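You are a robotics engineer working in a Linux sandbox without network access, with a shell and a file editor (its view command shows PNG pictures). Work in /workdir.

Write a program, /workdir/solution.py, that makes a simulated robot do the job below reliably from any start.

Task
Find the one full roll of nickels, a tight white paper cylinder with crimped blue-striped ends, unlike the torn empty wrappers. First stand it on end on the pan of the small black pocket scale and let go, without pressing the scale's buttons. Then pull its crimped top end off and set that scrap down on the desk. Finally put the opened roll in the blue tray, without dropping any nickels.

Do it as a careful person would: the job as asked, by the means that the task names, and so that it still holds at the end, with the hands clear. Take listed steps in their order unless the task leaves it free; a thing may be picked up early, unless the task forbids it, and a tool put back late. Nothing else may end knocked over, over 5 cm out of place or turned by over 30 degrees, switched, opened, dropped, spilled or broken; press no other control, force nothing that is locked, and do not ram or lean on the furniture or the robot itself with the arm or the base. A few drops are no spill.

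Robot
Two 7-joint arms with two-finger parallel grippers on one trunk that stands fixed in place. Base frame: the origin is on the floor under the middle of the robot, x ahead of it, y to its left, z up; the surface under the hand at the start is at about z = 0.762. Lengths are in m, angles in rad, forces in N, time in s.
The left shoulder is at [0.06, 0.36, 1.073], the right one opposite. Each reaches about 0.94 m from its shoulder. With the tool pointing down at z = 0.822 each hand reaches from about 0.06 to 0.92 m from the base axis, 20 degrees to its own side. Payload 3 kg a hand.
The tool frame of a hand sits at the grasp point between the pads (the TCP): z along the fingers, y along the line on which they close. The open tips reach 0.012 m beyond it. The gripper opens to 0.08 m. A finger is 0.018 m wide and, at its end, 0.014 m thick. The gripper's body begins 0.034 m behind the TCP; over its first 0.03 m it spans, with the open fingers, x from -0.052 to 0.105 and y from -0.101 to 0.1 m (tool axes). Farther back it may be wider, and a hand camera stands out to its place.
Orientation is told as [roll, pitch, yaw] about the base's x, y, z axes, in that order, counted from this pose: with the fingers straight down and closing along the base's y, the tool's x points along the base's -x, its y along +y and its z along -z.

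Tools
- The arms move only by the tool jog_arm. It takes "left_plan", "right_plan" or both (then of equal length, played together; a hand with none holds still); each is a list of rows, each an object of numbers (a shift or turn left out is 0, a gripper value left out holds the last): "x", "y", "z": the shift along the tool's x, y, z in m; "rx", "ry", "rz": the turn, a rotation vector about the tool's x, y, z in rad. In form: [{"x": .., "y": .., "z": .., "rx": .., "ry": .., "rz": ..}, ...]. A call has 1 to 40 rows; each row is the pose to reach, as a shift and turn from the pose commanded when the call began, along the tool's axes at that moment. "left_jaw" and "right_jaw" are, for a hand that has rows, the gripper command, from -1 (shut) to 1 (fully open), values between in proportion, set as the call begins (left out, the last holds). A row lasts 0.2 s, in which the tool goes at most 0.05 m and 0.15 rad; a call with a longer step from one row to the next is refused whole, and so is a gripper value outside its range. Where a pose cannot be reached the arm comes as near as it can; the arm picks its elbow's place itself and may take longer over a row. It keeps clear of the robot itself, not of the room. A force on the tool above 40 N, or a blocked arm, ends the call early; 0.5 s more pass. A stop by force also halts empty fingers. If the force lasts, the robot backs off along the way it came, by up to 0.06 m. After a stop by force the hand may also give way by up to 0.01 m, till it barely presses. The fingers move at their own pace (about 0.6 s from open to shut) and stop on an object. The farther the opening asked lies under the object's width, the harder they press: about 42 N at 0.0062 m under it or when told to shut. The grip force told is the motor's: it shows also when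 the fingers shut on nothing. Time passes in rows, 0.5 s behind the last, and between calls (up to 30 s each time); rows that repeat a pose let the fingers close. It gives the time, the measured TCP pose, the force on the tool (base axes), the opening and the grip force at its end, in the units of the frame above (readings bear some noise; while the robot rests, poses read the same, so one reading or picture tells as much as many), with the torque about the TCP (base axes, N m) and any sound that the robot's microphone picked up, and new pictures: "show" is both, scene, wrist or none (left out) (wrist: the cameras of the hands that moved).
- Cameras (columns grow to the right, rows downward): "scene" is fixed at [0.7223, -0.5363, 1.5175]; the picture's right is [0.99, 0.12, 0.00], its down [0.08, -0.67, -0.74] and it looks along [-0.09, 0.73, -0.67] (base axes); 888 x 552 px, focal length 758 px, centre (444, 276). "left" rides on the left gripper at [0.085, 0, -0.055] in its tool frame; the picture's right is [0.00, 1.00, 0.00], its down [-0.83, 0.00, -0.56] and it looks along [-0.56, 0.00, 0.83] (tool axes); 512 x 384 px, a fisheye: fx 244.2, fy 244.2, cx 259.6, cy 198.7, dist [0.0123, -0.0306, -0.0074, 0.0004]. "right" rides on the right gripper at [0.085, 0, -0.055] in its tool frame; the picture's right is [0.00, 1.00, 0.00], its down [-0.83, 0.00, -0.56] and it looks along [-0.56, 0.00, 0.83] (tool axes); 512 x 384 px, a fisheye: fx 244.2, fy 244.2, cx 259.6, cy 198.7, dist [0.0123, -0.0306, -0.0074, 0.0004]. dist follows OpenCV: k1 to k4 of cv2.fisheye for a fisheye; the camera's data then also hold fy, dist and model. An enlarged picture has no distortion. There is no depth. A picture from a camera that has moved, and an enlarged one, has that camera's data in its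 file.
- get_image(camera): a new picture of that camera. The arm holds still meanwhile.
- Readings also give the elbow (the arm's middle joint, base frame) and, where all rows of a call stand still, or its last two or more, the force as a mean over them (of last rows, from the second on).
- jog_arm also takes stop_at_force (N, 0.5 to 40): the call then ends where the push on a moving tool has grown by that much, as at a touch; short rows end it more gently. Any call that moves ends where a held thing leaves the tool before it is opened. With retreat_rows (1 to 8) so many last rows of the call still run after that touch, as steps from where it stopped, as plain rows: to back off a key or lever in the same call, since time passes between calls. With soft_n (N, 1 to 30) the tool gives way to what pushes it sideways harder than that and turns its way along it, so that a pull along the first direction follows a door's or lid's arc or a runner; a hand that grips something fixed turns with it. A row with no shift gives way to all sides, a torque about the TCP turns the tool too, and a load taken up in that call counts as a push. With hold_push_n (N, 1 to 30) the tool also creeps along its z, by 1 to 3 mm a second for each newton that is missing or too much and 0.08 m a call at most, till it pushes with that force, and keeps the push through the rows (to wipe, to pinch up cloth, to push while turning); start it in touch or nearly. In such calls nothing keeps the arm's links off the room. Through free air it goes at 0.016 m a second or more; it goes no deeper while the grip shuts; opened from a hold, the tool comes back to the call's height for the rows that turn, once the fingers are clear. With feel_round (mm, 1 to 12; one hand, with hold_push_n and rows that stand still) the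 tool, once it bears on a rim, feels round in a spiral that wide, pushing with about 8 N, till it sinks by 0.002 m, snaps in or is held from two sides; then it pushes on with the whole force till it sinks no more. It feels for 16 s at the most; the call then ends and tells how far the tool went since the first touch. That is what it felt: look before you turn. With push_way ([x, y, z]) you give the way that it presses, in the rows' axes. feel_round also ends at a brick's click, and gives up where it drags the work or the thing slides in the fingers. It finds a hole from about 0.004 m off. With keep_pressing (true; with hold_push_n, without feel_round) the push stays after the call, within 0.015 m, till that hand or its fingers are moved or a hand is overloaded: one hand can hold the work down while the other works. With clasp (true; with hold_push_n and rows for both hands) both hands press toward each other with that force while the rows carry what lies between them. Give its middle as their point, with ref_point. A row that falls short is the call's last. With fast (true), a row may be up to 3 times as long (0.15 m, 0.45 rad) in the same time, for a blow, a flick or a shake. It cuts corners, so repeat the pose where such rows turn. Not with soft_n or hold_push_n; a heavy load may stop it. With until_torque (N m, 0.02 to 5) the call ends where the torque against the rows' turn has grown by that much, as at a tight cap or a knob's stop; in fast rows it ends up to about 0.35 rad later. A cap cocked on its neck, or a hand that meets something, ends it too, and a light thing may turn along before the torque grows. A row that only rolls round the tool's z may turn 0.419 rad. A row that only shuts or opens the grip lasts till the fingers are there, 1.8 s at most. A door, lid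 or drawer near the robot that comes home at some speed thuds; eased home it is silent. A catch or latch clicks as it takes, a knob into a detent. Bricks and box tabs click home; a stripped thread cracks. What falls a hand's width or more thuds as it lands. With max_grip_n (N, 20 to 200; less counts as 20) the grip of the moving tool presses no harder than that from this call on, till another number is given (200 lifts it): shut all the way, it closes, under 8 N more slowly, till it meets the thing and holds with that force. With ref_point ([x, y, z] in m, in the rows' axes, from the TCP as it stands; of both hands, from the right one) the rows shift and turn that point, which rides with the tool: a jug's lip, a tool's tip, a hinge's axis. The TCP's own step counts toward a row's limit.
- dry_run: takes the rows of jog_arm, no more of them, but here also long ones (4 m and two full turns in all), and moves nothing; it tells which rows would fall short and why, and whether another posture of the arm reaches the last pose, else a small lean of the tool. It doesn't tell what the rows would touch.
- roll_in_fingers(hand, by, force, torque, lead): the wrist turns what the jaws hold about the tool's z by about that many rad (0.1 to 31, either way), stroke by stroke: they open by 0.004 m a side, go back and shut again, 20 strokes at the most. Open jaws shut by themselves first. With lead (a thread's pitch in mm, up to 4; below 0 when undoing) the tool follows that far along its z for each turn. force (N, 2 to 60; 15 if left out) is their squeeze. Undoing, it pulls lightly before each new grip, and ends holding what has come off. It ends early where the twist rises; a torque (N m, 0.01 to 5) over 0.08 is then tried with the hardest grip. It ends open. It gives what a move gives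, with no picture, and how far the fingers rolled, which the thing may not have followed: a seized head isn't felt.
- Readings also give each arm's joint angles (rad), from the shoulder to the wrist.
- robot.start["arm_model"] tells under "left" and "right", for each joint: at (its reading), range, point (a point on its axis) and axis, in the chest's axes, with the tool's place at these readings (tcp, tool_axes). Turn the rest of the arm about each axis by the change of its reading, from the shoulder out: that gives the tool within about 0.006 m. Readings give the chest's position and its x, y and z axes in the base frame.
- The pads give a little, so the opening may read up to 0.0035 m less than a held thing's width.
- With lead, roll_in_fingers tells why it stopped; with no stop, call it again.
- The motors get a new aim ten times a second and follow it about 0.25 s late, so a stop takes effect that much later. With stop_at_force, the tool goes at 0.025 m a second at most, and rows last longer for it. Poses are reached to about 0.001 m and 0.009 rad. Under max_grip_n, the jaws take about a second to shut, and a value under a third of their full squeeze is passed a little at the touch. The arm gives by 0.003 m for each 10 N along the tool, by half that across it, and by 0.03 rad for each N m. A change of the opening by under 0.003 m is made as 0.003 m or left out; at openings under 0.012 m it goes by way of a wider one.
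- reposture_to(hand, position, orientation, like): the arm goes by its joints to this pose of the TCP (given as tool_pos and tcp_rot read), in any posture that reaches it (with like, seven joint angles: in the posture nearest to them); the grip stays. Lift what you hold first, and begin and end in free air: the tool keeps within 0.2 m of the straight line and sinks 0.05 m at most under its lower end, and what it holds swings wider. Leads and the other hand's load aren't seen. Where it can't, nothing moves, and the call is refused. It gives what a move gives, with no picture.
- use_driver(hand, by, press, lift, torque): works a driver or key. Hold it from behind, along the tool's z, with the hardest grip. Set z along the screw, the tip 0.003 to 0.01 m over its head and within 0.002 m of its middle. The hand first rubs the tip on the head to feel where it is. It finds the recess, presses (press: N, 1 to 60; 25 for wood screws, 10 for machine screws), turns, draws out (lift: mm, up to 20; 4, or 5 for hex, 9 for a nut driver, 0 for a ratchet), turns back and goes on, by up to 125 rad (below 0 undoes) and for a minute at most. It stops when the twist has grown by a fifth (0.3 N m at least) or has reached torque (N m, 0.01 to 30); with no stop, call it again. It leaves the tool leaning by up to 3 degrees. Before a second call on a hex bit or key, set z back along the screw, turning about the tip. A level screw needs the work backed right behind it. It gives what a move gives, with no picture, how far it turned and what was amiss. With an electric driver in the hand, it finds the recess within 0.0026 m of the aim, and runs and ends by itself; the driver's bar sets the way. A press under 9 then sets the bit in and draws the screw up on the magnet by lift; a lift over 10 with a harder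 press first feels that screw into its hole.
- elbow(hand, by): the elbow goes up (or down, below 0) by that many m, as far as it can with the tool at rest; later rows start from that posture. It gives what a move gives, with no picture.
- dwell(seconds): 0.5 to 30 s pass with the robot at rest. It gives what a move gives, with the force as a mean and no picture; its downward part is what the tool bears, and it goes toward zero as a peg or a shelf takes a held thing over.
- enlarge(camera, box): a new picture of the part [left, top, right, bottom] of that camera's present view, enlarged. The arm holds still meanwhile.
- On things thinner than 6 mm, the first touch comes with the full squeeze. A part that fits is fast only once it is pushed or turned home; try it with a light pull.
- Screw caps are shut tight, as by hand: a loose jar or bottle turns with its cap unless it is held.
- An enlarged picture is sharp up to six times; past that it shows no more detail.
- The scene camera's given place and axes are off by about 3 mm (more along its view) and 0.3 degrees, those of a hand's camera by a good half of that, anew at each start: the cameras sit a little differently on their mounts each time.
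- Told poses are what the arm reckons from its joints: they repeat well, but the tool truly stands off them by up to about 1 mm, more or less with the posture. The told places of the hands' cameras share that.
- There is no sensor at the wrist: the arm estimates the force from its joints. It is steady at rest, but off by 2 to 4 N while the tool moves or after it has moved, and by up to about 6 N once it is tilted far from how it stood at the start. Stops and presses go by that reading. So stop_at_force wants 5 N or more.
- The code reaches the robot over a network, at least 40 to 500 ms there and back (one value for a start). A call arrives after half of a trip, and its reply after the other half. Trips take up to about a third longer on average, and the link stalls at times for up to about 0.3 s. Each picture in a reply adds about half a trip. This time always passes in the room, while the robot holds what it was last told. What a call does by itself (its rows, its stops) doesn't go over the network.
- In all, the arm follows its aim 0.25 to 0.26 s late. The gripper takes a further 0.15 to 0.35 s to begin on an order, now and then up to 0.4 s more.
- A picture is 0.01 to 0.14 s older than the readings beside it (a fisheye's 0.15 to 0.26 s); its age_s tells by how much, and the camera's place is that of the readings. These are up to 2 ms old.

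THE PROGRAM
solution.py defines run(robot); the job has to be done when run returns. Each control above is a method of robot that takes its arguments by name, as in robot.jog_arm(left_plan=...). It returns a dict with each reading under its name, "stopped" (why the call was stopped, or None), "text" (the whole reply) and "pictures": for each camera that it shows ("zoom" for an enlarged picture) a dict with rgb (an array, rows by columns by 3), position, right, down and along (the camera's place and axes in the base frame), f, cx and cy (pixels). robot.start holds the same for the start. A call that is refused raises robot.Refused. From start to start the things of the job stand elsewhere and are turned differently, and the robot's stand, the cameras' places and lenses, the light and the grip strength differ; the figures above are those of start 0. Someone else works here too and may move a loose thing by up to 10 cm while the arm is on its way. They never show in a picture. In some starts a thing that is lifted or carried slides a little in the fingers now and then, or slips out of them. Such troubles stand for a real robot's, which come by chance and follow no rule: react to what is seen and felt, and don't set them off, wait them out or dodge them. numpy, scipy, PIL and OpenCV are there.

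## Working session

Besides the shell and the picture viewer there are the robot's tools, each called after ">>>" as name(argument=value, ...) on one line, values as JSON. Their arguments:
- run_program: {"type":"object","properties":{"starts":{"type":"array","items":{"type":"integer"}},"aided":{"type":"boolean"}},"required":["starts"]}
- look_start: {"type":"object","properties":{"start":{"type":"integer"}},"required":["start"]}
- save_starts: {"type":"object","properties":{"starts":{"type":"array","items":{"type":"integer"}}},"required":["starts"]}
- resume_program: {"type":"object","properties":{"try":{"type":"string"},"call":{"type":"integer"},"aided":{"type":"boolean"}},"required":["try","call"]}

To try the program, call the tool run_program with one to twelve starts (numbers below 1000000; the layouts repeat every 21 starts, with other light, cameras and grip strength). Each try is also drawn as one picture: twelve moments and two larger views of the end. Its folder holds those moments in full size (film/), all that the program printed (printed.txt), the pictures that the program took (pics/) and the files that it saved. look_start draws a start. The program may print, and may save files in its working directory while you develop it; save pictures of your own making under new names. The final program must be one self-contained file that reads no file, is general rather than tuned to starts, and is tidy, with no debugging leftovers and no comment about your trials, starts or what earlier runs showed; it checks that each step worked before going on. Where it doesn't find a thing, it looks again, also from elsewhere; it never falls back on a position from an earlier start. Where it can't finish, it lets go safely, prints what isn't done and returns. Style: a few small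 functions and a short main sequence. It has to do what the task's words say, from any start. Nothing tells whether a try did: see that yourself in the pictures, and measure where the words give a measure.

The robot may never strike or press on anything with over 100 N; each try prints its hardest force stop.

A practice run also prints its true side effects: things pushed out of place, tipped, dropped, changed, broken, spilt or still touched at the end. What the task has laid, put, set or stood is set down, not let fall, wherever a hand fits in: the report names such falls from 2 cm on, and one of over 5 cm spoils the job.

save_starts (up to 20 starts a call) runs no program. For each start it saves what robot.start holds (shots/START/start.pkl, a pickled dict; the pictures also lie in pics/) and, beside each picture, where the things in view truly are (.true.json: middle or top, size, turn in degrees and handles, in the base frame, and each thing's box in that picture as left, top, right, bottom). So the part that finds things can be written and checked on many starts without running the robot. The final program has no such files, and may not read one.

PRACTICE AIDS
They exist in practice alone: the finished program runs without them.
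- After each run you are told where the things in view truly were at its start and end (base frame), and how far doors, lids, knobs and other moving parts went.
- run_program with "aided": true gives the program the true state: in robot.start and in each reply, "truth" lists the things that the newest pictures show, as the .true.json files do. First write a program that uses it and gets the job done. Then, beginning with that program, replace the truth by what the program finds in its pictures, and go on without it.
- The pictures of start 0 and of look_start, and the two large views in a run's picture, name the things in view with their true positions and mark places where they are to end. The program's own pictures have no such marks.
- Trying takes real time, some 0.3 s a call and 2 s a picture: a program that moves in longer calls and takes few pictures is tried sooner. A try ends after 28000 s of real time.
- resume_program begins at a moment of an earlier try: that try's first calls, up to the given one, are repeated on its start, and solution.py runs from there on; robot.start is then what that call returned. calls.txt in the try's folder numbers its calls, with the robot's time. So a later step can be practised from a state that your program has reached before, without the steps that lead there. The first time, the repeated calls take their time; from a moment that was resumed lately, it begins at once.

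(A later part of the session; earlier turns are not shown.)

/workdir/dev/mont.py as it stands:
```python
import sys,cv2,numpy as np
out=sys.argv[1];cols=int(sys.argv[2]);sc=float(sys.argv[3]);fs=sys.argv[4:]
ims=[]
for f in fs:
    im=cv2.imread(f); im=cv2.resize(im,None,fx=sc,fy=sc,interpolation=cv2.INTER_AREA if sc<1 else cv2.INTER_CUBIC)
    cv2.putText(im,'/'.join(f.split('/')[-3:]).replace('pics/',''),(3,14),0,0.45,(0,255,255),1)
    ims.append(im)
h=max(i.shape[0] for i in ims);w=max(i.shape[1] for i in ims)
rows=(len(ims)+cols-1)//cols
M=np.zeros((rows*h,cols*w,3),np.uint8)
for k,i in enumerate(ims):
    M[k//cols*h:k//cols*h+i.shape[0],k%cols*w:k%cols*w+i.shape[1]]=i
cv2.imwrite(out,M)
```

View /workdir/dev/m.png

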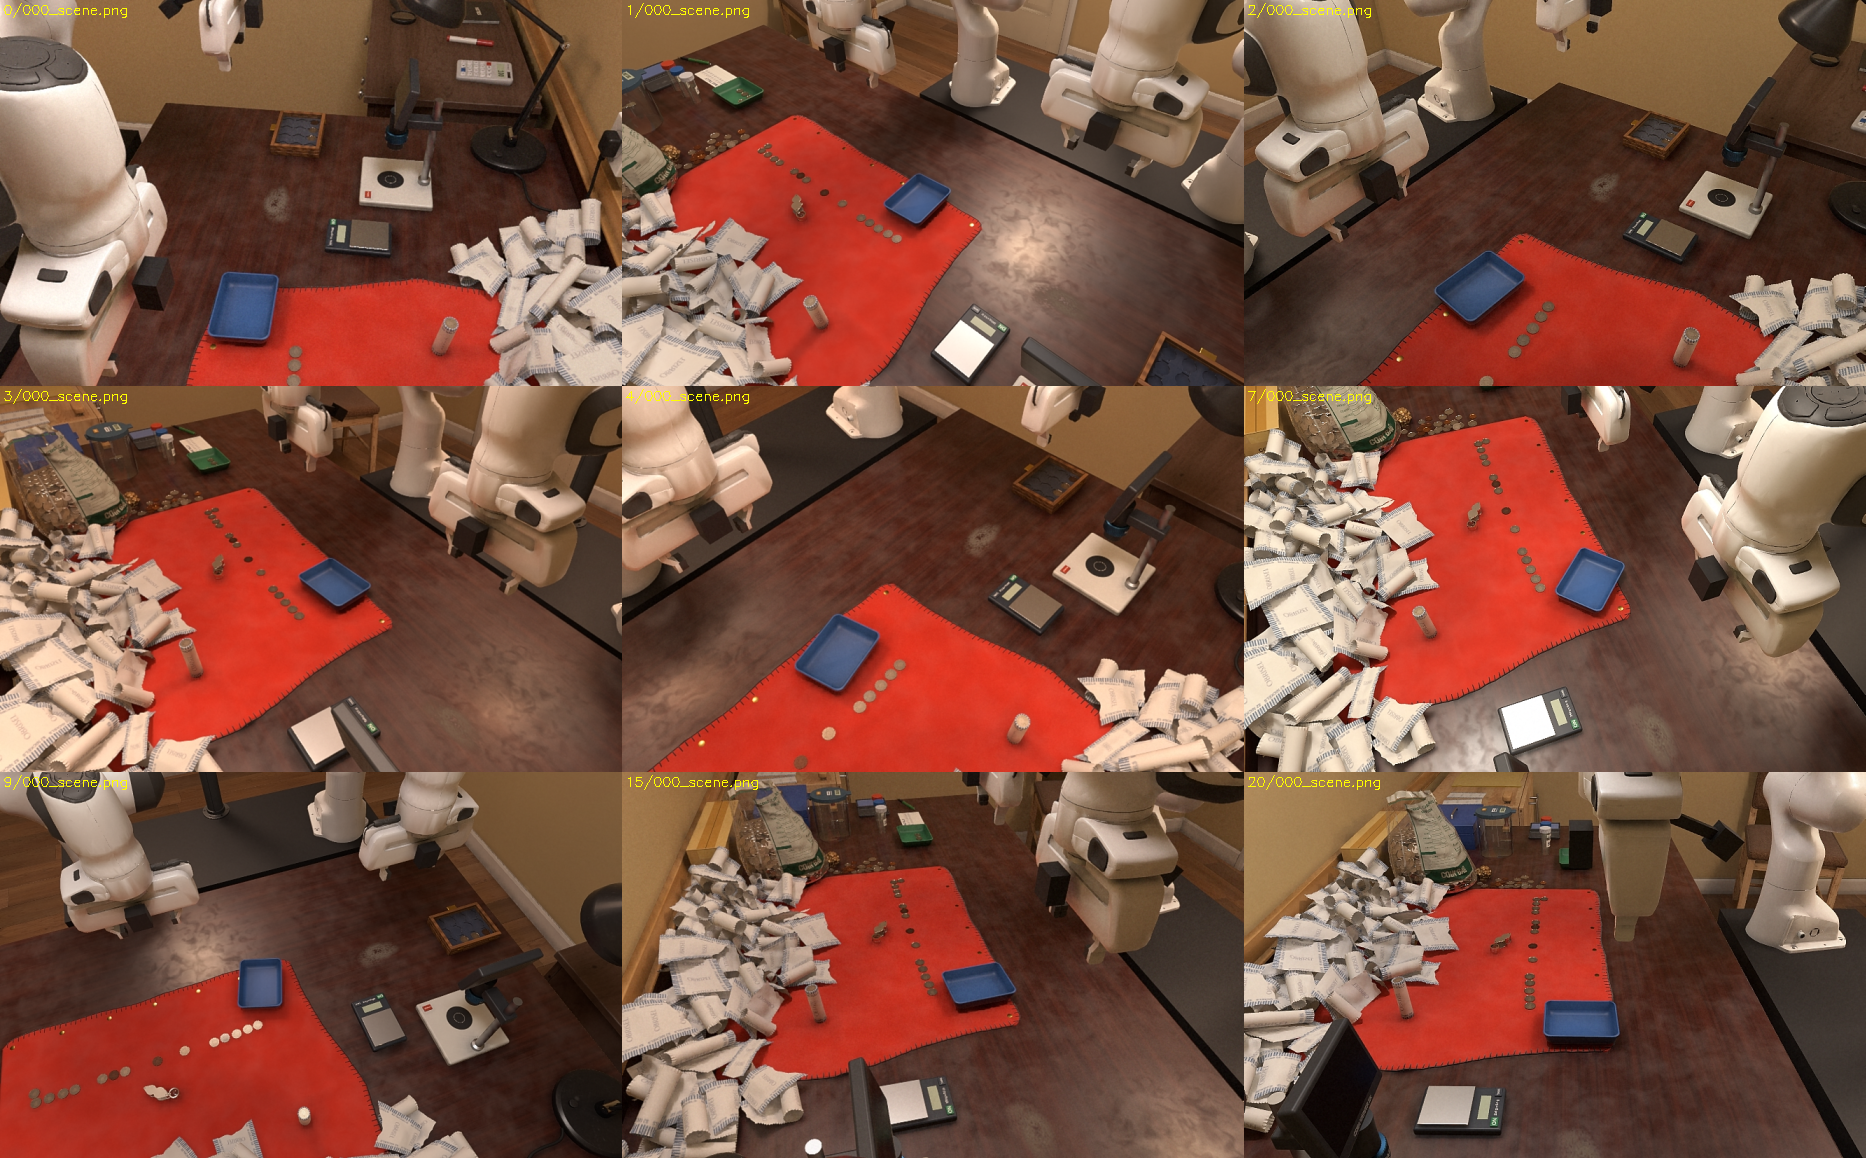

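View /workdir/dev/m2.png

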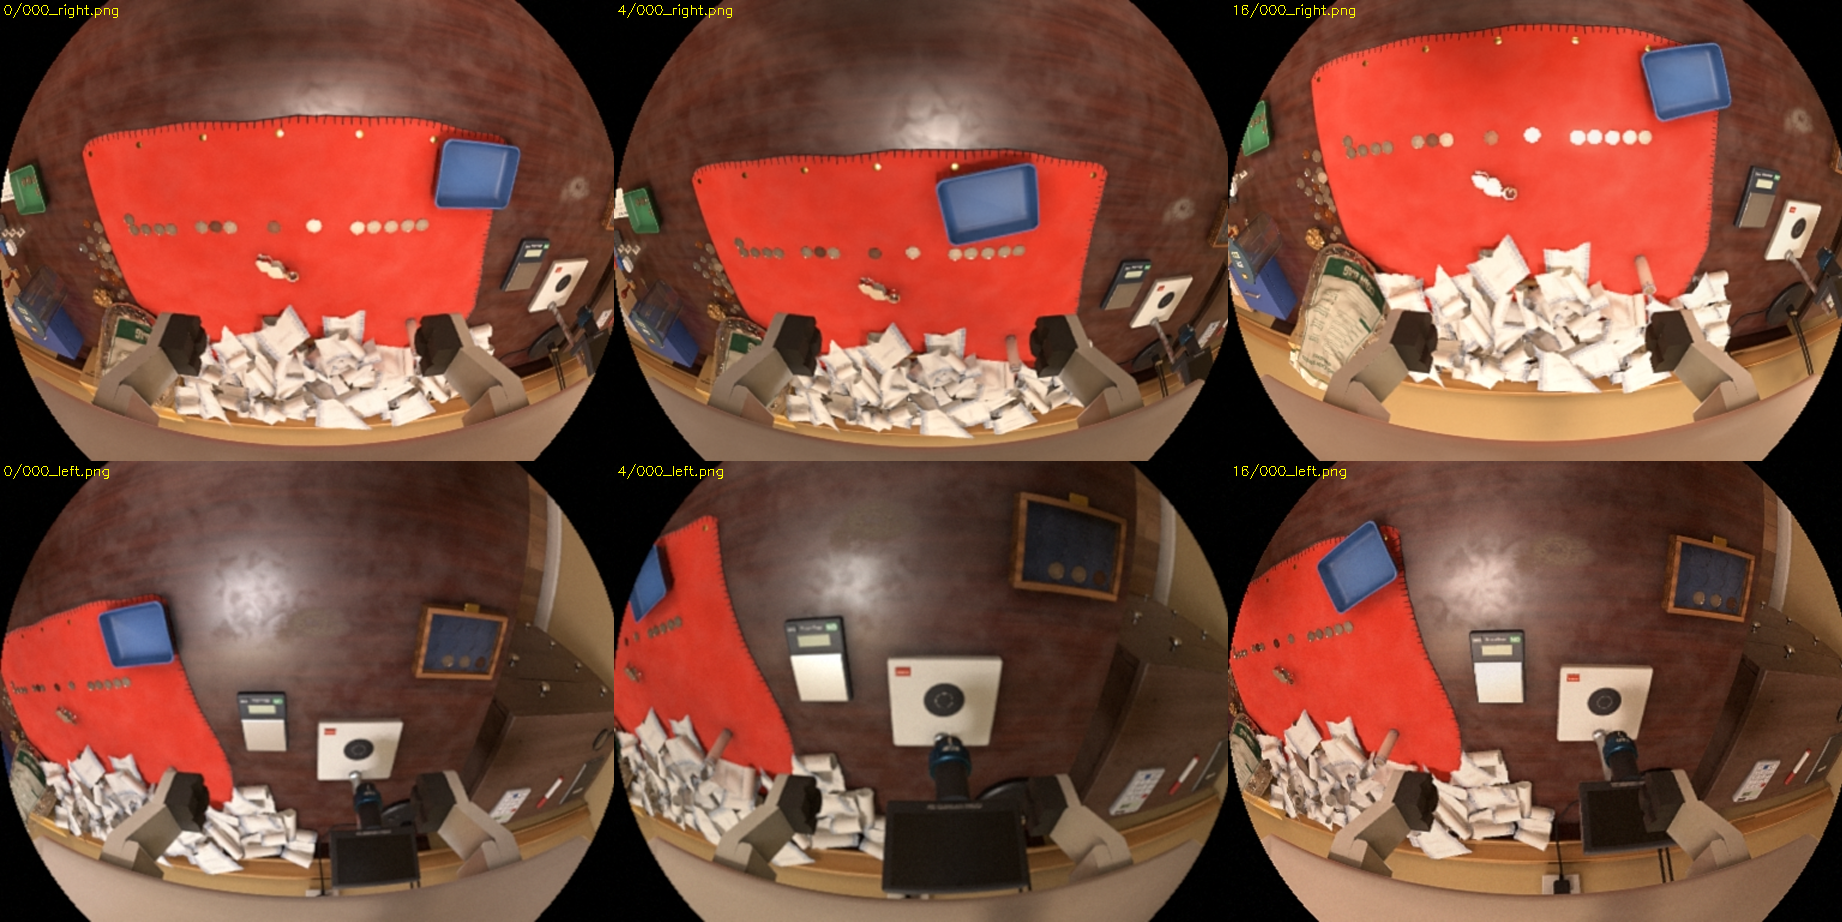

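```bash
cd /workdir; cat > dev/lib0.py <<'E'
import numpy as np, cv2, pickle
from scipy.spatial.transform import Rotation as Rot
np.set_printoptions(precision=4,suppress=True,linewidth=200)
R0=np.diag([-1.,1.,-1.])
def pose_of(r,h):
    return np.array(r[h+'_tool_pos'],float), Rot.from_euler('xyz',r[h+'_tcp_rot']).as_matrix()@R0
def rpy(R): return Rot.from_matrix(R@R0).as_euler('xyz').tolist()
def frame(z,x):
    z=np.array(z,float);z/=np.linalg.norm(z);x=np.array(x,float);x-=z*(x@z);x/=np.linalg.norm(x)
    return np.c_[x,np.cross(z,x),z]
def row(p0,Ra,p,R):
    d=Ra.T@(p-p0);w=Rot.from_matrix(Ra.T@R).as_rotvec()
    return dict(zip(('x','y','z','rx','ry','rz'),map(float,[*d,*w])))
def rows(p0,Ra,p,R,step=0.04,turn=0.12):
    w=Rot.from_matrix(Ra.T@R).as_rotvec()
    n=int(max(1,np.ceil(np.linalg.norm(p-p0)/step),np.ceil(np.linalg.norm(w)/turn)))
    return [row(p0,Ra,p0+(p-p0)*k/n,Ra@Rot.from_rotvec(w*k/n).as_matrix()) for k in range(1,n+1)]
def project(c,P):
    v=np.asarray(P,float)-c['position']
    x,y,z=v@c['right'],v@c['down'],v@c['along']
    if c.get('model')=='fisheye':
        r=np.hypot(x,y);t=np.arctan2(r,z);k=c['dist']
        s=t*(1+k[0]*t**2+k[1]*t**4+k[2]*t**6+k[3]*t**8)/np.maximum(r,1e-9)
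        return np.stack([c['cx']+c['f']*x*s,c['cy']+c['fy']*y*s],-1)
    return np.stack([c['cx']+c['f']*x/z,c['cy']+c['f']*y/z],-1)
class B:
    def __init__(s,robot):
        s.r=robot;s.last=robot.start;s.cmd={h:pose_of(robot.start,h) for h in('left','right')}
    def go(s,h,p,R=None,jaw=None,step=0.04,turn=0.12,hold=0,**k):
        p0,Ra=s.cmd[h];R=Ra if R is None else R;p=np.array(p,float)
        rs=rows(p0,Ra,p,R,step,turn);rs+=[rs[-1]]*hold
        if jaw is not None:k[h+'_jaw']=jaw
        s.last=s.r.jog_arm(**{h+'_plan':rs},**k)
        s.cmd[h]=(p,R)
        pm,Rm=pose_of(s.last,h)
        if s.last['stopped'] or np.linalg.norm(pm-p)>0.006: s.cmd[h]=(pm,Rm)
        print(h,'go',p,'err',pm-p,Rot.from_matrix(R.T@Rm).as_rotvec(),s.last['stopped'],'F',s.last[h+'_wrist_force'],'gap',s.last[h+'_finger_gap'],s.last[h+'_grip_force'],'q',s.last[h+'_joint angles'])
        return s.last
    def zoom(s,cam,pic,P,half):
        u,v=project(pic,P);H,W=pic['rgb'].shape[:2]
        box=[int(max(0,u-half*4/3)),int(max(0,v-half)),int(min(W,u+half*4/3)),int(min(H,v+half))]
        r=s.r.enlarge(camera=cam,box=box);print(box,r['text'][-400:],{k:(v if k!='rgb' else v.shape) for k,v in r['pictures']['zoom'].items()});return r
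E
cat dev/lib0.py > solution.py; cat >> solution.py <<'E'
def run(robot):
    b=B(robot)
    T={t['name']:t for t in robot.start['truth']} if isinstance(robot.start['truth'],list) else robot.start['truth']
    print(robot.start['truth'])
    roll=np.array([0.873,-0.057,0.803])
    b.zoom('scene',robot.start['pictures']['scene'],roll,45)
    b.zoom('scene',robot.start['pictures']['scene'],[0.73,0.17,0.78],60)
    for h in ('right','left'):
        p0,Ra=b.cmd[h]
        for name,p,R in [('down roll',roll+[0,0,0.025],R0),('down pan',[0.75,0.17,0.845],R0),
            ('tilt30 roll',roll+[0,0,0.02],frame([0.5,0,-0.866],[-1,0,0])),('tilt30 pan',[0.75,0.17,0.84],frame([0.5,0,-0.866],[-1,0,0]))]:
            r=robot.dry_run(**{h+'_plan':[row(p0,Ra,np.array(p),R)]})
            print(h,name,r['text'])
    r=b.go('right',[0.78,-0.10,0.92],R0,show='both')
    print(r['text'])
    b.zoom('right',r['pictures']['right'],roll,50)
    r=b.go('right',[0.82,-0.057,0.88],R0,show='wrist')
    b.zoom('right',r['pictures']['right'],roll+[0,0,0.01],60)
    print(r['truth'])
E
```

```text
(no output)
```

>>> run_program(starts=[0], aided=true)

```text
start 0: the program ran to its end; ended at 10 s after 14 calls; force stops 0; side effects: none; picture: runs/003_start0/film.png
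truly, at the start (base frame, m): nickel roll middle [0.873, -0.057, 0.803], turned -90.0 degrees; scale pan top [0.75, 0.17, 0.78], turned -90.0 degrees; coin tray middle [0.55, -0.023, 0.776], turned -88.0 degrees; nickel middle [0.648, -0.251, 0.763], turned -90.0 degrees; nickel middle [0.65, -0.31, 0.763], turned -80.0 degrees; nickel middle [0.651, -0.187, 0.763], turned -10.0 degrees; nickel middle [0.649, -0.163, 0.763], turned -5.0 degrees; nickel middle [0.648, -0.136, 0.763], turned -12.0 degrees; nickel middle [0.65, -0.377, 0.763], turned -100.0 degrees; nickel middle [0.646, -0.11, 0.763], turned -20.0 degrees; nickel middle [0.649, -0.4, 0.763], turned -75.0 degrees; focus ring middle [0.788, 0.34, 0.896], turned to 0.0 degrees (shut 0.0, open 180.0); small loupe lens middle [0.713, -0.328, 0.771], turned to -0.0 degrees (shut 0.0, open -170.0); folding loupe middle [0.72, -0.319, 0.771], turned -90.0 degrees; nickel middle [0.644, -0.086, 0.763], turned -15.0 degrees; nickel middle [0.649, -0.423, 0.763], turned -85.0 degrees
truly, at the end (base frame, m): nickel roll middle [0.873, -0.057, 0.803], turned -90.0 degrees; scale pan top [0.75, 0.17, 0.78], turned -90.0 degrees; coin tray middle [0.55, -0.023, 0.776], turned -88.0 degrees; crimped wrapper end middle [0.875, -0.058, 0.836], turned -90.0 degrees; torn coin wrapper middle [0.913, -0.193, 0.797], turned -84.0 degrees; torn coin wrapper middle [0.892, -0.192, 0.772], turned -90.0 degrees; torn coin wrapper middle [0.967, -0.073, 0.797], turned -91.0 degrees; torn coin wrapper middle [0.947, -0.151, 0.791], turned -89.0 degrees; torn coin wrapper middle [0.999, -0.07, 0.801], turned -116.0 degrees; nickel middle [0.644, -0.086, 0.763], turned -15.0 degrees; nickel middle [0.646, -0.11, 0.763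], turned -20.0 degrees; nickel middle [0.648, -0.136, 0.763], turned -12.0 degrees; torn coin wrapper middle [0.989, -0.152, 0.796], turned -97.0 degrees; torn coin wrapper middle [0.941, -0.235, 0.806], turned -89.0 degrees; nickel middle [0.649, -0.163, 0.763], turned -5.0 degrees; torn coin wrapper middle [0.995, 0.031, 0.791], turned -65.0 degrees
truly, parts that move: focus ring turns from 0 (shut) to 180 (open) degrees: 0 at the start, 0 to 0 on the way, 0 at the end; small loupe lens turns from 0 (shut) to -170 (open) degrees: -0 at the start, -0 to -0 on the way, -0 at the end; large loupe lens turns from 0 (shut) to -170 (open) degrees: -145 at the start, -145 to -145 on the way, -145 at the end
right': array([-0.0003,  1.    ,  0.0013]), 'down': array([ 0.8277, -0.0004,  0.5613]), 'along': array([ 0.5613,  0.0013, -0.8276]), 'f': 683.7, 'cx': 223.2, 'cy': 52.2, 'age_s': 0.19, 'rgb': (512, 512, 3)}
[{'name': 'nickel roll', 'centre': [0.873, -0.057, 0.803], 'size': [0.023, 0.023, 0.079], 'yaw': -90.0, 'tilt': 5, 'foot_top_z': [0.762, 0.843]}, {'name': 'scale pan', 'top': [0.75, 0.17, 0.78], 'size': [0.068, 0.068], 'yaw': -90.0}, {'name': 'coin tray', 'centre': [0.55, -0.023, 0.776], 'size': [0.13, 0.1, 0.026], 'yaw': -88.0, 'tilt': 1, 'foot_top_z': [0.763, 0.79]}, {'name': 'crimped wrapper end', 'centre': [0.875, -0.058, 0.836], 'size': [0.023, 0.023, 0.014], 'yaw': -90.0, 'tilt': 5, 'foot_top_z': [0.828, 0.844]}, {'name': 'torn coin wrapper', 'centre': [0.913, -0.193, 0.797], 'size': [0.103, 0.082, 0.045], 'yaw': -84.0, 'tilt': 2, 'foot_top_z': [0.773, 0.821]}, {'name': 'torn coin wrapper', 'centre': [0.892, -0.192, 0.772], 'size': [0.084, 0.12, 0.02], 'yaw': -90.0, 'tilt': 1, 'foot_top_z': [0.761, 0.782]}, {'name': 'torn coin wrapper', 'centre': [0.967, -0.073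, 0.797], 'size': [0.107, 0.112, 0.048], 'yaw': -91.0, 'tilt': 57, 'foot_top_z': [0.721, 0.874]}, {'name': 'torn coin wrapper', 'centre': [0.947, -0.151, 0.791], 'size': [0.075, 0.055, 0.054], 'yaw': -89.0, 'tilt': 13, 'foot_top_z': [0.755, 0.827]}, {'name': 'torn coin wrapper', 'centre': [0.999, -0.07, 0.801], 'size': [0.097, 0.125, 0.042], 'yaw': -116.0, 'tilt': 54, 'foot_top_z': [0.727, 0.875]}, {'name': 'nickel', 'centre': [0.644, -0.086, 0.763], 'size': [0.021, 0.021, 0.002], 'yaw': -15.0, 'tilt': 0, 'foot_top_z': [0.762, 0.764]}, {'name': 'nickel', 'centre': [0.646, -0.11, 0.763], 'size': [0.021, 0.021, 0.002], 'yaw': -20.0, 'tilt': 0, 'foot_top_z': [0.762, 0.764]}, {'name': 'nickel', 'centre': [0.648, -0.136, 0.763], 'size': [0.021, 0.021, 0.002], 'yaw': -12.0, 'tilt': 0, 'foot_top_z': [0.762, 0.764]}, {'name': 'torn coin wrapper', 'centre': [0.989, -0.152, 0.796], 'size': [0.096, 0.064, 0.065], 'yaw': -97.0, 'tilt': 20, 'foot_top_z': [0.746, 0.846]}, {'name': 'torn coin wrapper', 'centre': [0.941, -0.235, 0.806], 'size': [0.071, 0.076, 0.063], 'yaw': -89.0, 'tilt': 1, 'foot_top_z': [0.774, 0.838]}, {'name': 'nickel', 'centre': [0.649, -0.163, 0.763], 'size': [0.021, 0.021, 0.002], 'yaw': -5.0, 'tilt': 0, 'foot_top_z': [0.762, 0.764]}, {'name': 'torn coin wrapper', 'centre': [0.995, 0.031, 0.791], 'size': [0.093, 0.081, 0.042], 'yaw': -65.0, 'tilt': 27, 'foot_top_z': [0.745, 0.837]}]
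```

```bash
cd /workdir; ls -R runs/003_start0; cut -c1-700 runs/003_start0/printed.txt | head -80; cat runs/003_start0/calls.txt | cut -c1-200
```

```text
runs/003_start0:
calls.txt
film
film.png
pics
printed.txt
solution.py

runs/003_start0/film:
00_0s.png
01_0s.png
02_0s.png
03_7s.png
04_7s.png
05_7s.png
06_7s.png
07_7s.png
08_7s.png
09_10s.png
10_10s.png
11_10s.png

runs/003_start0/pics:
000_left.json
000_left.png
000_right.json
000_right.png
000_scene.json
000_scene.png
001_zoom.json
001_zoom.png
002_zoom.json
002_zoom.png
011_right.json
011_right.png
011_scene.json
011_scene.png
012_zoom.json
012_zoom.png
013_right.json
013_right.png
014_zoom.json
014_zoom.png
[{'name': 'nickel roll', 'centre': [0.873, -0.057, 0.803], 'size': [0.023, 0.023, 0.079], 'yaw': -90.0, 'tilt': 5, 'foot_top_z': [0.762, 0.843]}, {'name': 'scale pan', 'top': [0.75, 0.17, 0.78], 'size': [0.068, 0.068], 'yaw': -90.0}, {'name': 'coin tray', 'centre': [0.55, -0.023, 0.776], 'size': [0.13, 0.1, 0.026], 'yaw': -88.0, 'tilt': 1, 'foot_top_z': [0.763, 0.79]}, {'name': 'nickel', 'centre': [0.648, -0.251, 0.763], 'size': [0.021, 0.021, 0.002], 'yaw': -90.0, 'tilt': 0, 'foot_top_z': [0.762, 0.764]}, {'name': 'nickel', 'centre': [0.65, -0.31, 0.763], 'size': [0.021, 0.021, 0.002], 'yaw': -80.0, 'tilt': 0, 'foot_top_z': [0.762, 0.764]}, {'name': 'nickel', 'centre': [0.651, -0.187, 0.763
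[576, 434, 696, 524] 6.13 times; it has an f, cx and cy of its own {'position': array([ 0.7223, -0.5363,  1.5175]), 'right': array([0.9926, 0.1217, 0.    ]), 'down': array([ 0.082 , -0.6689, -0.7388]), 'along': array([-0.0899,  0.7333, -0.674 ]), 'f': 4650.9, 'cx': -733.6, 'cy': -969.1, 'age_s': 0.137, 'rgb': (552, 888, 3)}
[433, 270, 593, 390] 4.60 times; it has an f, cx and cy of its own {'position': array([ 0.7223, -0.5363,  1.5175]), 'right': array([0.9926, 0.1217, 0.    ]), 'down': array([ 0.082 , -0.6689, -0.7388]), 'along': array([-0.0899,  0.7333, -0.674 ]), 'f': 3488.2, 'cx': 126.6, 'cy': 27.6, 'age_s': 0.115, 'rgb': (552, 888, 3)}
right down roll right hand would fall short: row 1 (row 1: the arm is stretched; short by 0.071 m and 0.0 rad; no clear posture reaches the last pose from here)
right down pan right hand would fall short: row 1 (row 1: the arm is stretched; short by 0.075 m and 0.0 rad; no clear posture reaches the last pose from here)
right tilt30 roll every row is in reach
right tilt30 pan every row is in reach
left down roll left hand would fall short: row 1 (row 1: the arm is stretched; short by 0.126 m and 0.0 rad; no clear posture reaches the last pose from here)
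left down pan every row is in reach
left tilt30 roll left hand would fall short: row 1 (row 1: the arm is stretched; short by 0.039 m and 0.035 rad; no clear posture reaches the last pose from here)
left tilt30 pan every row is in reach
right go [ 0.78 -0.1   0.92] err [-0.0002 -0.0006  0.0002] [-0.     0.004  0.002] None F [-0.3, -1.6, 0.5] gap 0.0799 0.1 q [0.271, 0.874, 0.12, 1.133, -0.101, 1.143, 0.391]
time: 6.6
left_tool_pos: [0.496, 0.2499, 1.1072]
left_tcp_rot: [0.0, -0.002, -0.002]
left_wrist_force: [-0.1, -0.6, 0.4]
left_torque: [0.13, -0.07, 0.03]
left_finger_gap: 0.0799
left_grip_force: 0.1
left_joint angles: [0.115, -0.325, 0.12, 2.321, 0.042, 1.141, 0.211]
left_elbow: [0.0358, 0.3529, 1.3987]
right_tool_pos: [0.7798, -0.1006, 0.9202]
right_tcp_rot: [0.0, 0.004, -0.002]
right_wrist_force: [-0.3, -1.6, 0.5]
right_torque: [0.11, 0.04, -0.14]
right_finger_gap: 0.0799
right_grip_force: 0.1
right_joint angles: [0.271, 0.874, 0.12, 1.133, -0.101, 1.143, 0.391]
right_elbow: [0.3421, -0.2719, 1.213]
right joints allow a turn about the tool's z of: [1.92, -4.189]
chest position: [-0.0003, -0.0001, 1.073]
chest axes: [[1.0, 0.0, 0.0002], [0.0, 1.0, 0.0001], [-0.0002, -0.0001, 1.0]]
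[236, 199, 369, 299] 3.40 times; it has an f, cx and cy of its own {'position': array([ 0.6939, -0.1005,  0.9739]), 'right': array([0.    , 1.    , 0.0011]), 'down': array([ 0.8272, -0.0007,  0.5619]), 'along': array([ 0.5619,  0.0009, -0.8272]), 'f': 831.5, 'cx': 85.3, 'cy': 60.1, 'age_s': 0.173, 'rgb': (512, 512, 3)}
right go [ 0.82  -0.057  0.88 ] err [-0.0089 -0.0076  0.0064] [0. 0. 0.] None F [0.0, -2.2, -0.7] gap 0.0799 0.1 q [0.353, 1.281, 0.08, 0.482, -0.079, 1.382, 0.389]
[189, 202, 349, 322] 2.80 times; it has an f, cx and cy of its own {'position': array([ 0.7252, -0.0654,  0.9409]), 'right': array([-0.0003,  1.    ,  0.0013]), 'down': array([ 0.8277, -0.0004,  0.5613]), 'along': array([ 0.5613,  0.0013, -0.8276]), 'f': 683.7, 'cx': 223.2, 'cy': 52.2, 'age_s': 0.19, 'rgb': (512, 512, 3)}
[{'name': 'nickel roll', 'centre': [0.873, -0.057, 0.803], 'size': [0.023, 0.023, 0.079], 'yaw': -90.0, 'tilt': 5, 'foot_top_z': [0.762, 0.843]}, {'name': 'scale pan', 'top': [0.75, 0.17, 0.78], 'size': [0.068, 0.068], 'yaw': -90.0}, {'name': 'coin tray', 'centre': [0.55, -0.023, 0.776], 'size': [0.13, 0.1, 0.026], 'yaw': -88.0, 'tilt': 1, 'foot_top_z': [0.763, 0.79]}, {'name': 'crimped wrapper end', 'centre': [0.875, -0.058, 0.836], 'size': [0.023, 0.023, 0.014], 'yaw': -90.0, 'tilt': 5, 'foot_top_z': [0.828, 0.844]}, {'name': 'torn coin wrapper', 'centre': [0.913, -0.193, 0.797], 'size': [0.103, 0.082, 0.045], 'yaw': -84.0, 'tilt': 2, 'foot_top_z': [0.773, 0.821]}, {'name': 'torn coin wrap
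1 0.3 s enlarge
2 0.8 s enlarge
3 1.3 s dry_run
4 1.7 s dry_run
5 2.1 s dry_run
6 2.4 s dry_run
7 2.8 s dry_run
8 3.2 s dry_run
9 3.6 s dry_run
10 3.9 s dry_run
11 6.6 s jog_arm
12 7.3 s enlarge
13 8.9 s jog_arm
14 9.4 s enlarge
```

```bash
cd /workdir; R=runs/003_start0/pics; python3 dev/mont.py dev/m.png 3 0.9 $R/001_zoom.png $R/002_zoom.png $R/011_scene.png $R/012_zoom.png $R/014_zoom.png $R/013_right.png
```

```text
(no output)
```

View /workdir/dev/m.png

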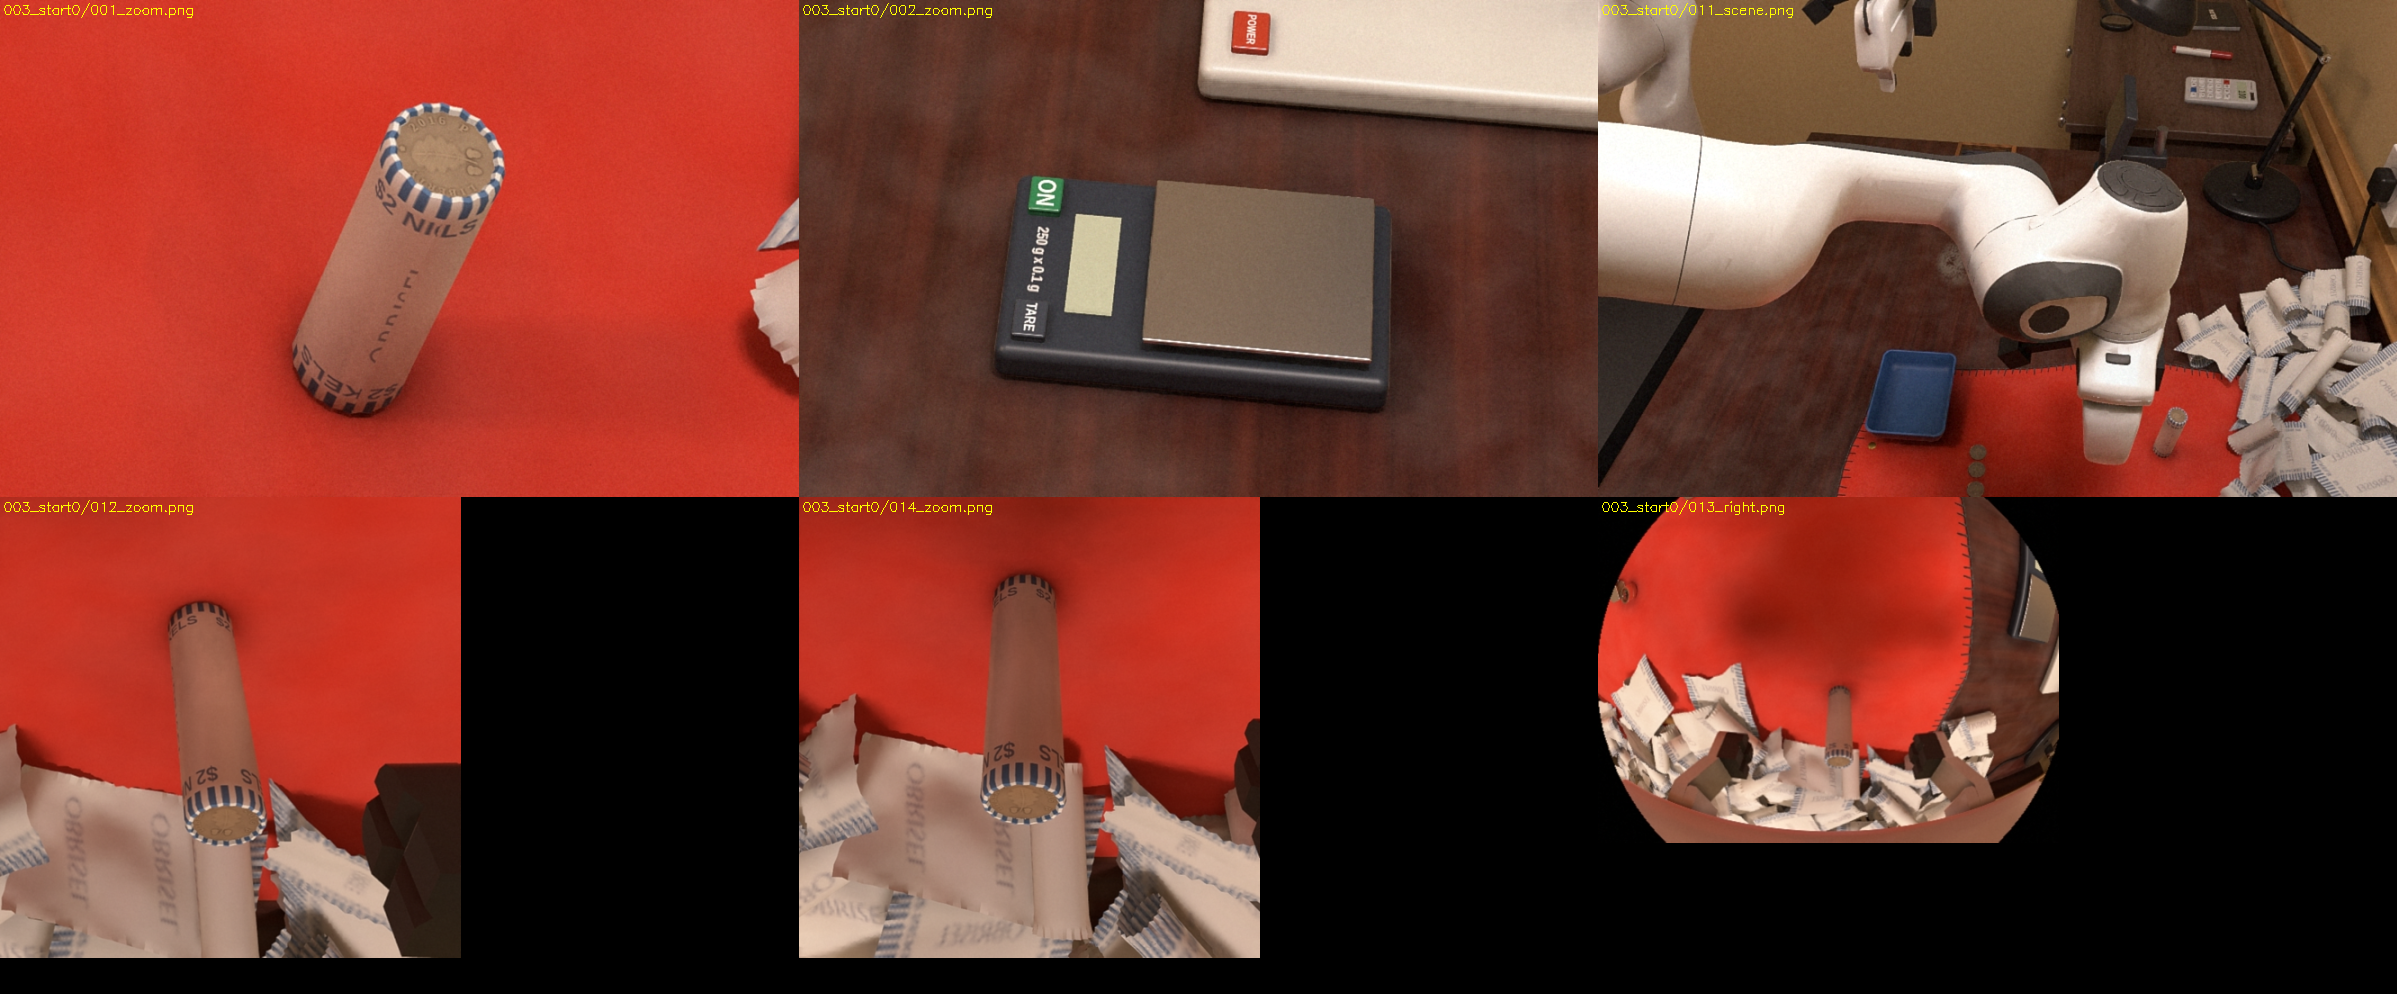

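```bash
cd /workdir; cat dev/lib0.py > solution.py; cat >> solution.py <<'E'
def run(robot):
    b=B(robot)
    c=robot.start['pictures']['scene']
    b.go('right',[0.35,-0.45,1.07])
    P=c['position']+0.8*c['along']
    R=frame(c['down'],-c['right'])
    r=b.go('left',P,R,show='scene',jaw=-0.4)
    b.zoom('scene',c,P-0.07*R[:,2],110)
    pickle.dump((pose_of(r,'left')),open('side.pkl','wb'))
    b.zoom('scene',c,P-0.02*R[:,2],45)
    R=frame(c['down'],c['along'])
    r=b.go('left',P,R,show='scene')
    b.zoom('scene',c,P-0.07*R[:,2],110)
    pickle.dump((pose_of(r,'left')),open('front.pkl','wb'))
    b.zoom('scene',c,P-0.02*R[:,2],45)
E
```

```text
(no output)
```

>>> run_program(starts=[0])

```text
start 0: the program ran to its end; ended at 11 s after 7 calls; force stops 0; side effects: none; picture: runs/004_start0/film.png
truly, at the start (base frame, m): nickel roll middle [0.873, -0.057, 0.803], turned -90.0 degrees; scale pan top [0.75, 0.17, 0.78], turned -90.0 degrees; coin tray middle [0.55, -0.023, 0.776], turned -88.0 degrees; nickel middle [0.648, -0.251, 0.763], turned -90.0 degrees; nickel middle [0.65, -0.31, 0.763], turned -80.0 degrees; nickel middle [0.651, -0.187, 0.763], turned -10.0 degrees; nickel middle [0.649, -0.163, 0.763], turned -5.0 degrees; nickel middle [0.648, -0.136, 0.763], turned -12.0 degrees; nickel middle [0.65, -0.377, 0.763], turned -100.0 degrees; nickel middle [0.646, -0.11, 0.763], turned -20.0 degrees; nickel middle [0.649, -0.4, 0.763], turned -75.0 degrees; focus ring middle [0.788, 0.34, 0.896], turned to 0.0 degrees (shut 0.0, open 180.0); small loupe lens middle [0.713, -0.328, 0.771], turned to -0.0 degrees (shut 0.0, open -170.0); folding loupe middle [0.72, -0.319, 0.771], turned -90.0 degrees; nickel middle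 [0.644, -0.086, 0.763], turned -15.0 degrees; nickel middle [0.649, -0.423, 0.763], turned -85.0 degrees
truly, at the end (base frame, m): nickel roll middle [0.873, -0.057, 0.803], turned -90.0 degrees; scale pan top [0.75, 0.17, 0.78], turned -90.0 degrees; coin tray middle [0.55, -0.023, 0.776], turned -88.0 degrees; scale tare button middle [0.678, 0.142, 0.775], slid to -0.0 (shut 0.0, open 0.002); scale power button middle [0.678, 0.198, 0.775], slid to -0.0 (shut 0.0, open 0.002); scale pan middle [0.75, 0.17, 0.779], slid to 0.0 (shut 0.0, open 0.003); pocket scale middle [0.73, 0.17, 0.767], turned -90.0 degrees; nickel middle [0.644, -0.086, 0.763], turned -15.0 degrees; nickel middle [0.646, -0.11, 0.763], turned -20.0 degrees; nickel middle [0.648, -0.136, 0.763], turned -12.0 degrees; crimped wrapper end middle [0.875, -0.058, 0.836], turned -90.0 degrees; nickel middle [0.649, -0.163, 0.763], turned -5.0 degrees; nickel middle [0.651, -0.187, 0.763], turned -10.0 degrees; microscope power button middle [0.742, 0.285, 0.777], slid to -0.0 (shut 0.0, open 0.002); focus ring middle [0.788, 0.34, 0.896], turned to 0.0 degrees (shut 0.0, open 180.0); coin microscope middle [0.8, 0.34, 0.896], turned -90.0 degrees
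truly, parts that move: focus ring turns from 0 (shut) to 180 (open) degrees: 0 at the start, 0 to 0 on the way, 0 at the end; small loupe lens turns from 0 (shut) to -170 (open) degrees: -0 at the start, -0 to -0 on the way, -0 at the end; scale power button slides from 0 (shut) to 2 (open) mm: -0 at the start, -0 to -0 on the way, -0 at the end; scale tare button slides from 0 (shut) to 2 (open) mm: -0 at the start, -0 to -0 on the way, -0 at the end; coin case lid turns from 0 (shut) to 105 (open) degrees: -0 at the start, -0 to -0 on the way, -0 at the end; microscope power button slides from 0 (shut) to 2 (open) mm: -0 at the start, -0 to -0 on the way, -0 at the end; scale pan slides from 0 (shut) to 3 (open) mm: 0 at the start, 0 to 0 on the way, 0 at the end
right go [ 0.35 -0.45  1.07] err [-0.0001  0.0002 -0.0003] [-0.003 -0.001 -0.002] None F [1.2, 0.0, -1.7] gap 0.0799 0.1 q [-0.091, -0.819, -0.194, 2.777, -0.148, 1.176, -0.169]
left go [0.6504 0.0503 0.9783] err [0.     0.0003 0.0003] [-0.0035  0.005  -0.0005] None F [-1.0, -0.9, 0.0] gap 0.0238 0.1 q [0.187, 0.365, 0.216, 1.944, 0.965, 0.7, -0.225]
[297, 99, 590, 319] 2.51 times; it has an f, cx and cy of its own {'position': array([ 0.7223, -0.5363,  1.5175]), 'right': array([0.9926, 0.1217, 0.    ]), 'down': array([ 0.082 , -0.6689, -0.7388]), 'along': array([-0.0899,  0.7333, -0.674 ]), 'f': 1902.7, 'cx': 445.3, 'cy': 444.1, 'age_s': 0.105, 'rgb': (552, 888, 3)}
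[384, 212, 504, 302] 6.13 times; it has an f, cx and cy of its own {'position': array([ 0.7223, -0.5363,  1.5175]), 'right': array([0.9926, 0.1217, 0.    ]), 'down': array([ 0.082 , -0.6689, -0.7388]), 'along': array([-0.0899,  0.7333, -0.674 ]), 'f': 4650.9, 'cx': 444.0, 'cy': 392.5, 'age_s': 0.112, 'rgb': (552, 888, 3)}
left go [0.6504 0.0503 0.9783] err [-0.0003  0.0003  0.0001] [ 0.0011 -0.0025  0.0001] None F [1.5, -1.1, -0.6] gap 0.0238 0.0 q [0.037, 0.377, 0.384, 1.957, 0.906, 0.654, -1.77]
[297, 99, 590, 319] 2.51 times; it has an f, cx and cy of its own {'position': array([ 0.7223, -0.5363,  1.5175]), 'right': array([0.9926, 0.1217, 0.    ]), 'down': array([ 0.082 , -0.6689, -0.7388]), 'along': array([-0.0899,  0.7333, -0.674 ]), 'f': 1902.7, 'cx': 445.3, 'cy': 444.1, 'age_s': 0.133, 'rgb': (552, 888, 3)}
[384, 212, 504, 302] 6.13 times; it has an f, cx and cy of its own {'position': array([ 0.7223, -0.5363,  1.5175]), 'right': array([0.9926, 0.1217, 0.    ]), 'down': array([ 0.082 , -0.6689, -0.7388]), 'along': array([-0.0899,  0.7333, -0.674 ]), 'f': 4650.9, 'cx': 444.0, 'cy': 392.5, 'age_s': 0.12, 'rgb': (552, 888, 3)}
```

```bash
cd /workdir; cat > dev/grid.py <<'E'
import sys; sys.path.insert(0,'dev')
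from lib0 import *
import json,glob
def load(f):
    c={k:(np.array(v) if isinstance(v,list) else v) for k,v in json.load(open(f.replace('.png','.json'))).items()}
    c['rgb']=cv2.imread(f)[...,::-1].copy();return c
if __name__=='__main__':
    R='runs/004_start0/';fs=sorted(glob.glob(R+'pics/*zoom.png'));out=[]
    for f,n,ax,st in zip(fs,['side','side','front','front'],[0,0,1,1],[0.02,0.01,0.02,0.01]):
        p,Rm=pickle.load(open(R+n+'.pkl','rb'));c=load(f);im=c['rgb'][...,::-1].copy()
        for a in np.arange(-0.12,0.121,st):
            u=project(c,[p+Rm[:,ax]*a+Rm[:,2]*z for z in(-0.2,0.02)]).astype(int);cv2.line(im,tuple(u[0]),tuple(u[1]),(0,255,0) if abs(a)>1e-6 else (0,255,255),1)
            cv2.putText(im,'%d'%round(a*1000),tuple(u[1]),0,0.4,(0,255,255))
        for z in np.arange(-0.2,0.021,st):
            u=project(c,[p+Rm[:,ax]*a+Rm[:,2]*z for a in(-0.12,0.12)]).astype(int);cv2.line(im,tuple(u[0]),tuple(u[1]),(0,255,0) if abs(z)>1e-6 else (0,255,255),1)
            cv2.putText(im,'%d'%round(z*1000),(5,int(u[:,1].mean())),0,0.4,(0,255,255))
        out.append(cv2.addWeighted(im,0.5,c['rgb'][...,::-1].copy(),0.5,0))
    cv2.imwrite('dev/m.png',np.vstack([np.hstack(out[:2]),np.hstack(out[2:])]))
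E
python3 dev/grid.py
```

```text
(no output)
```

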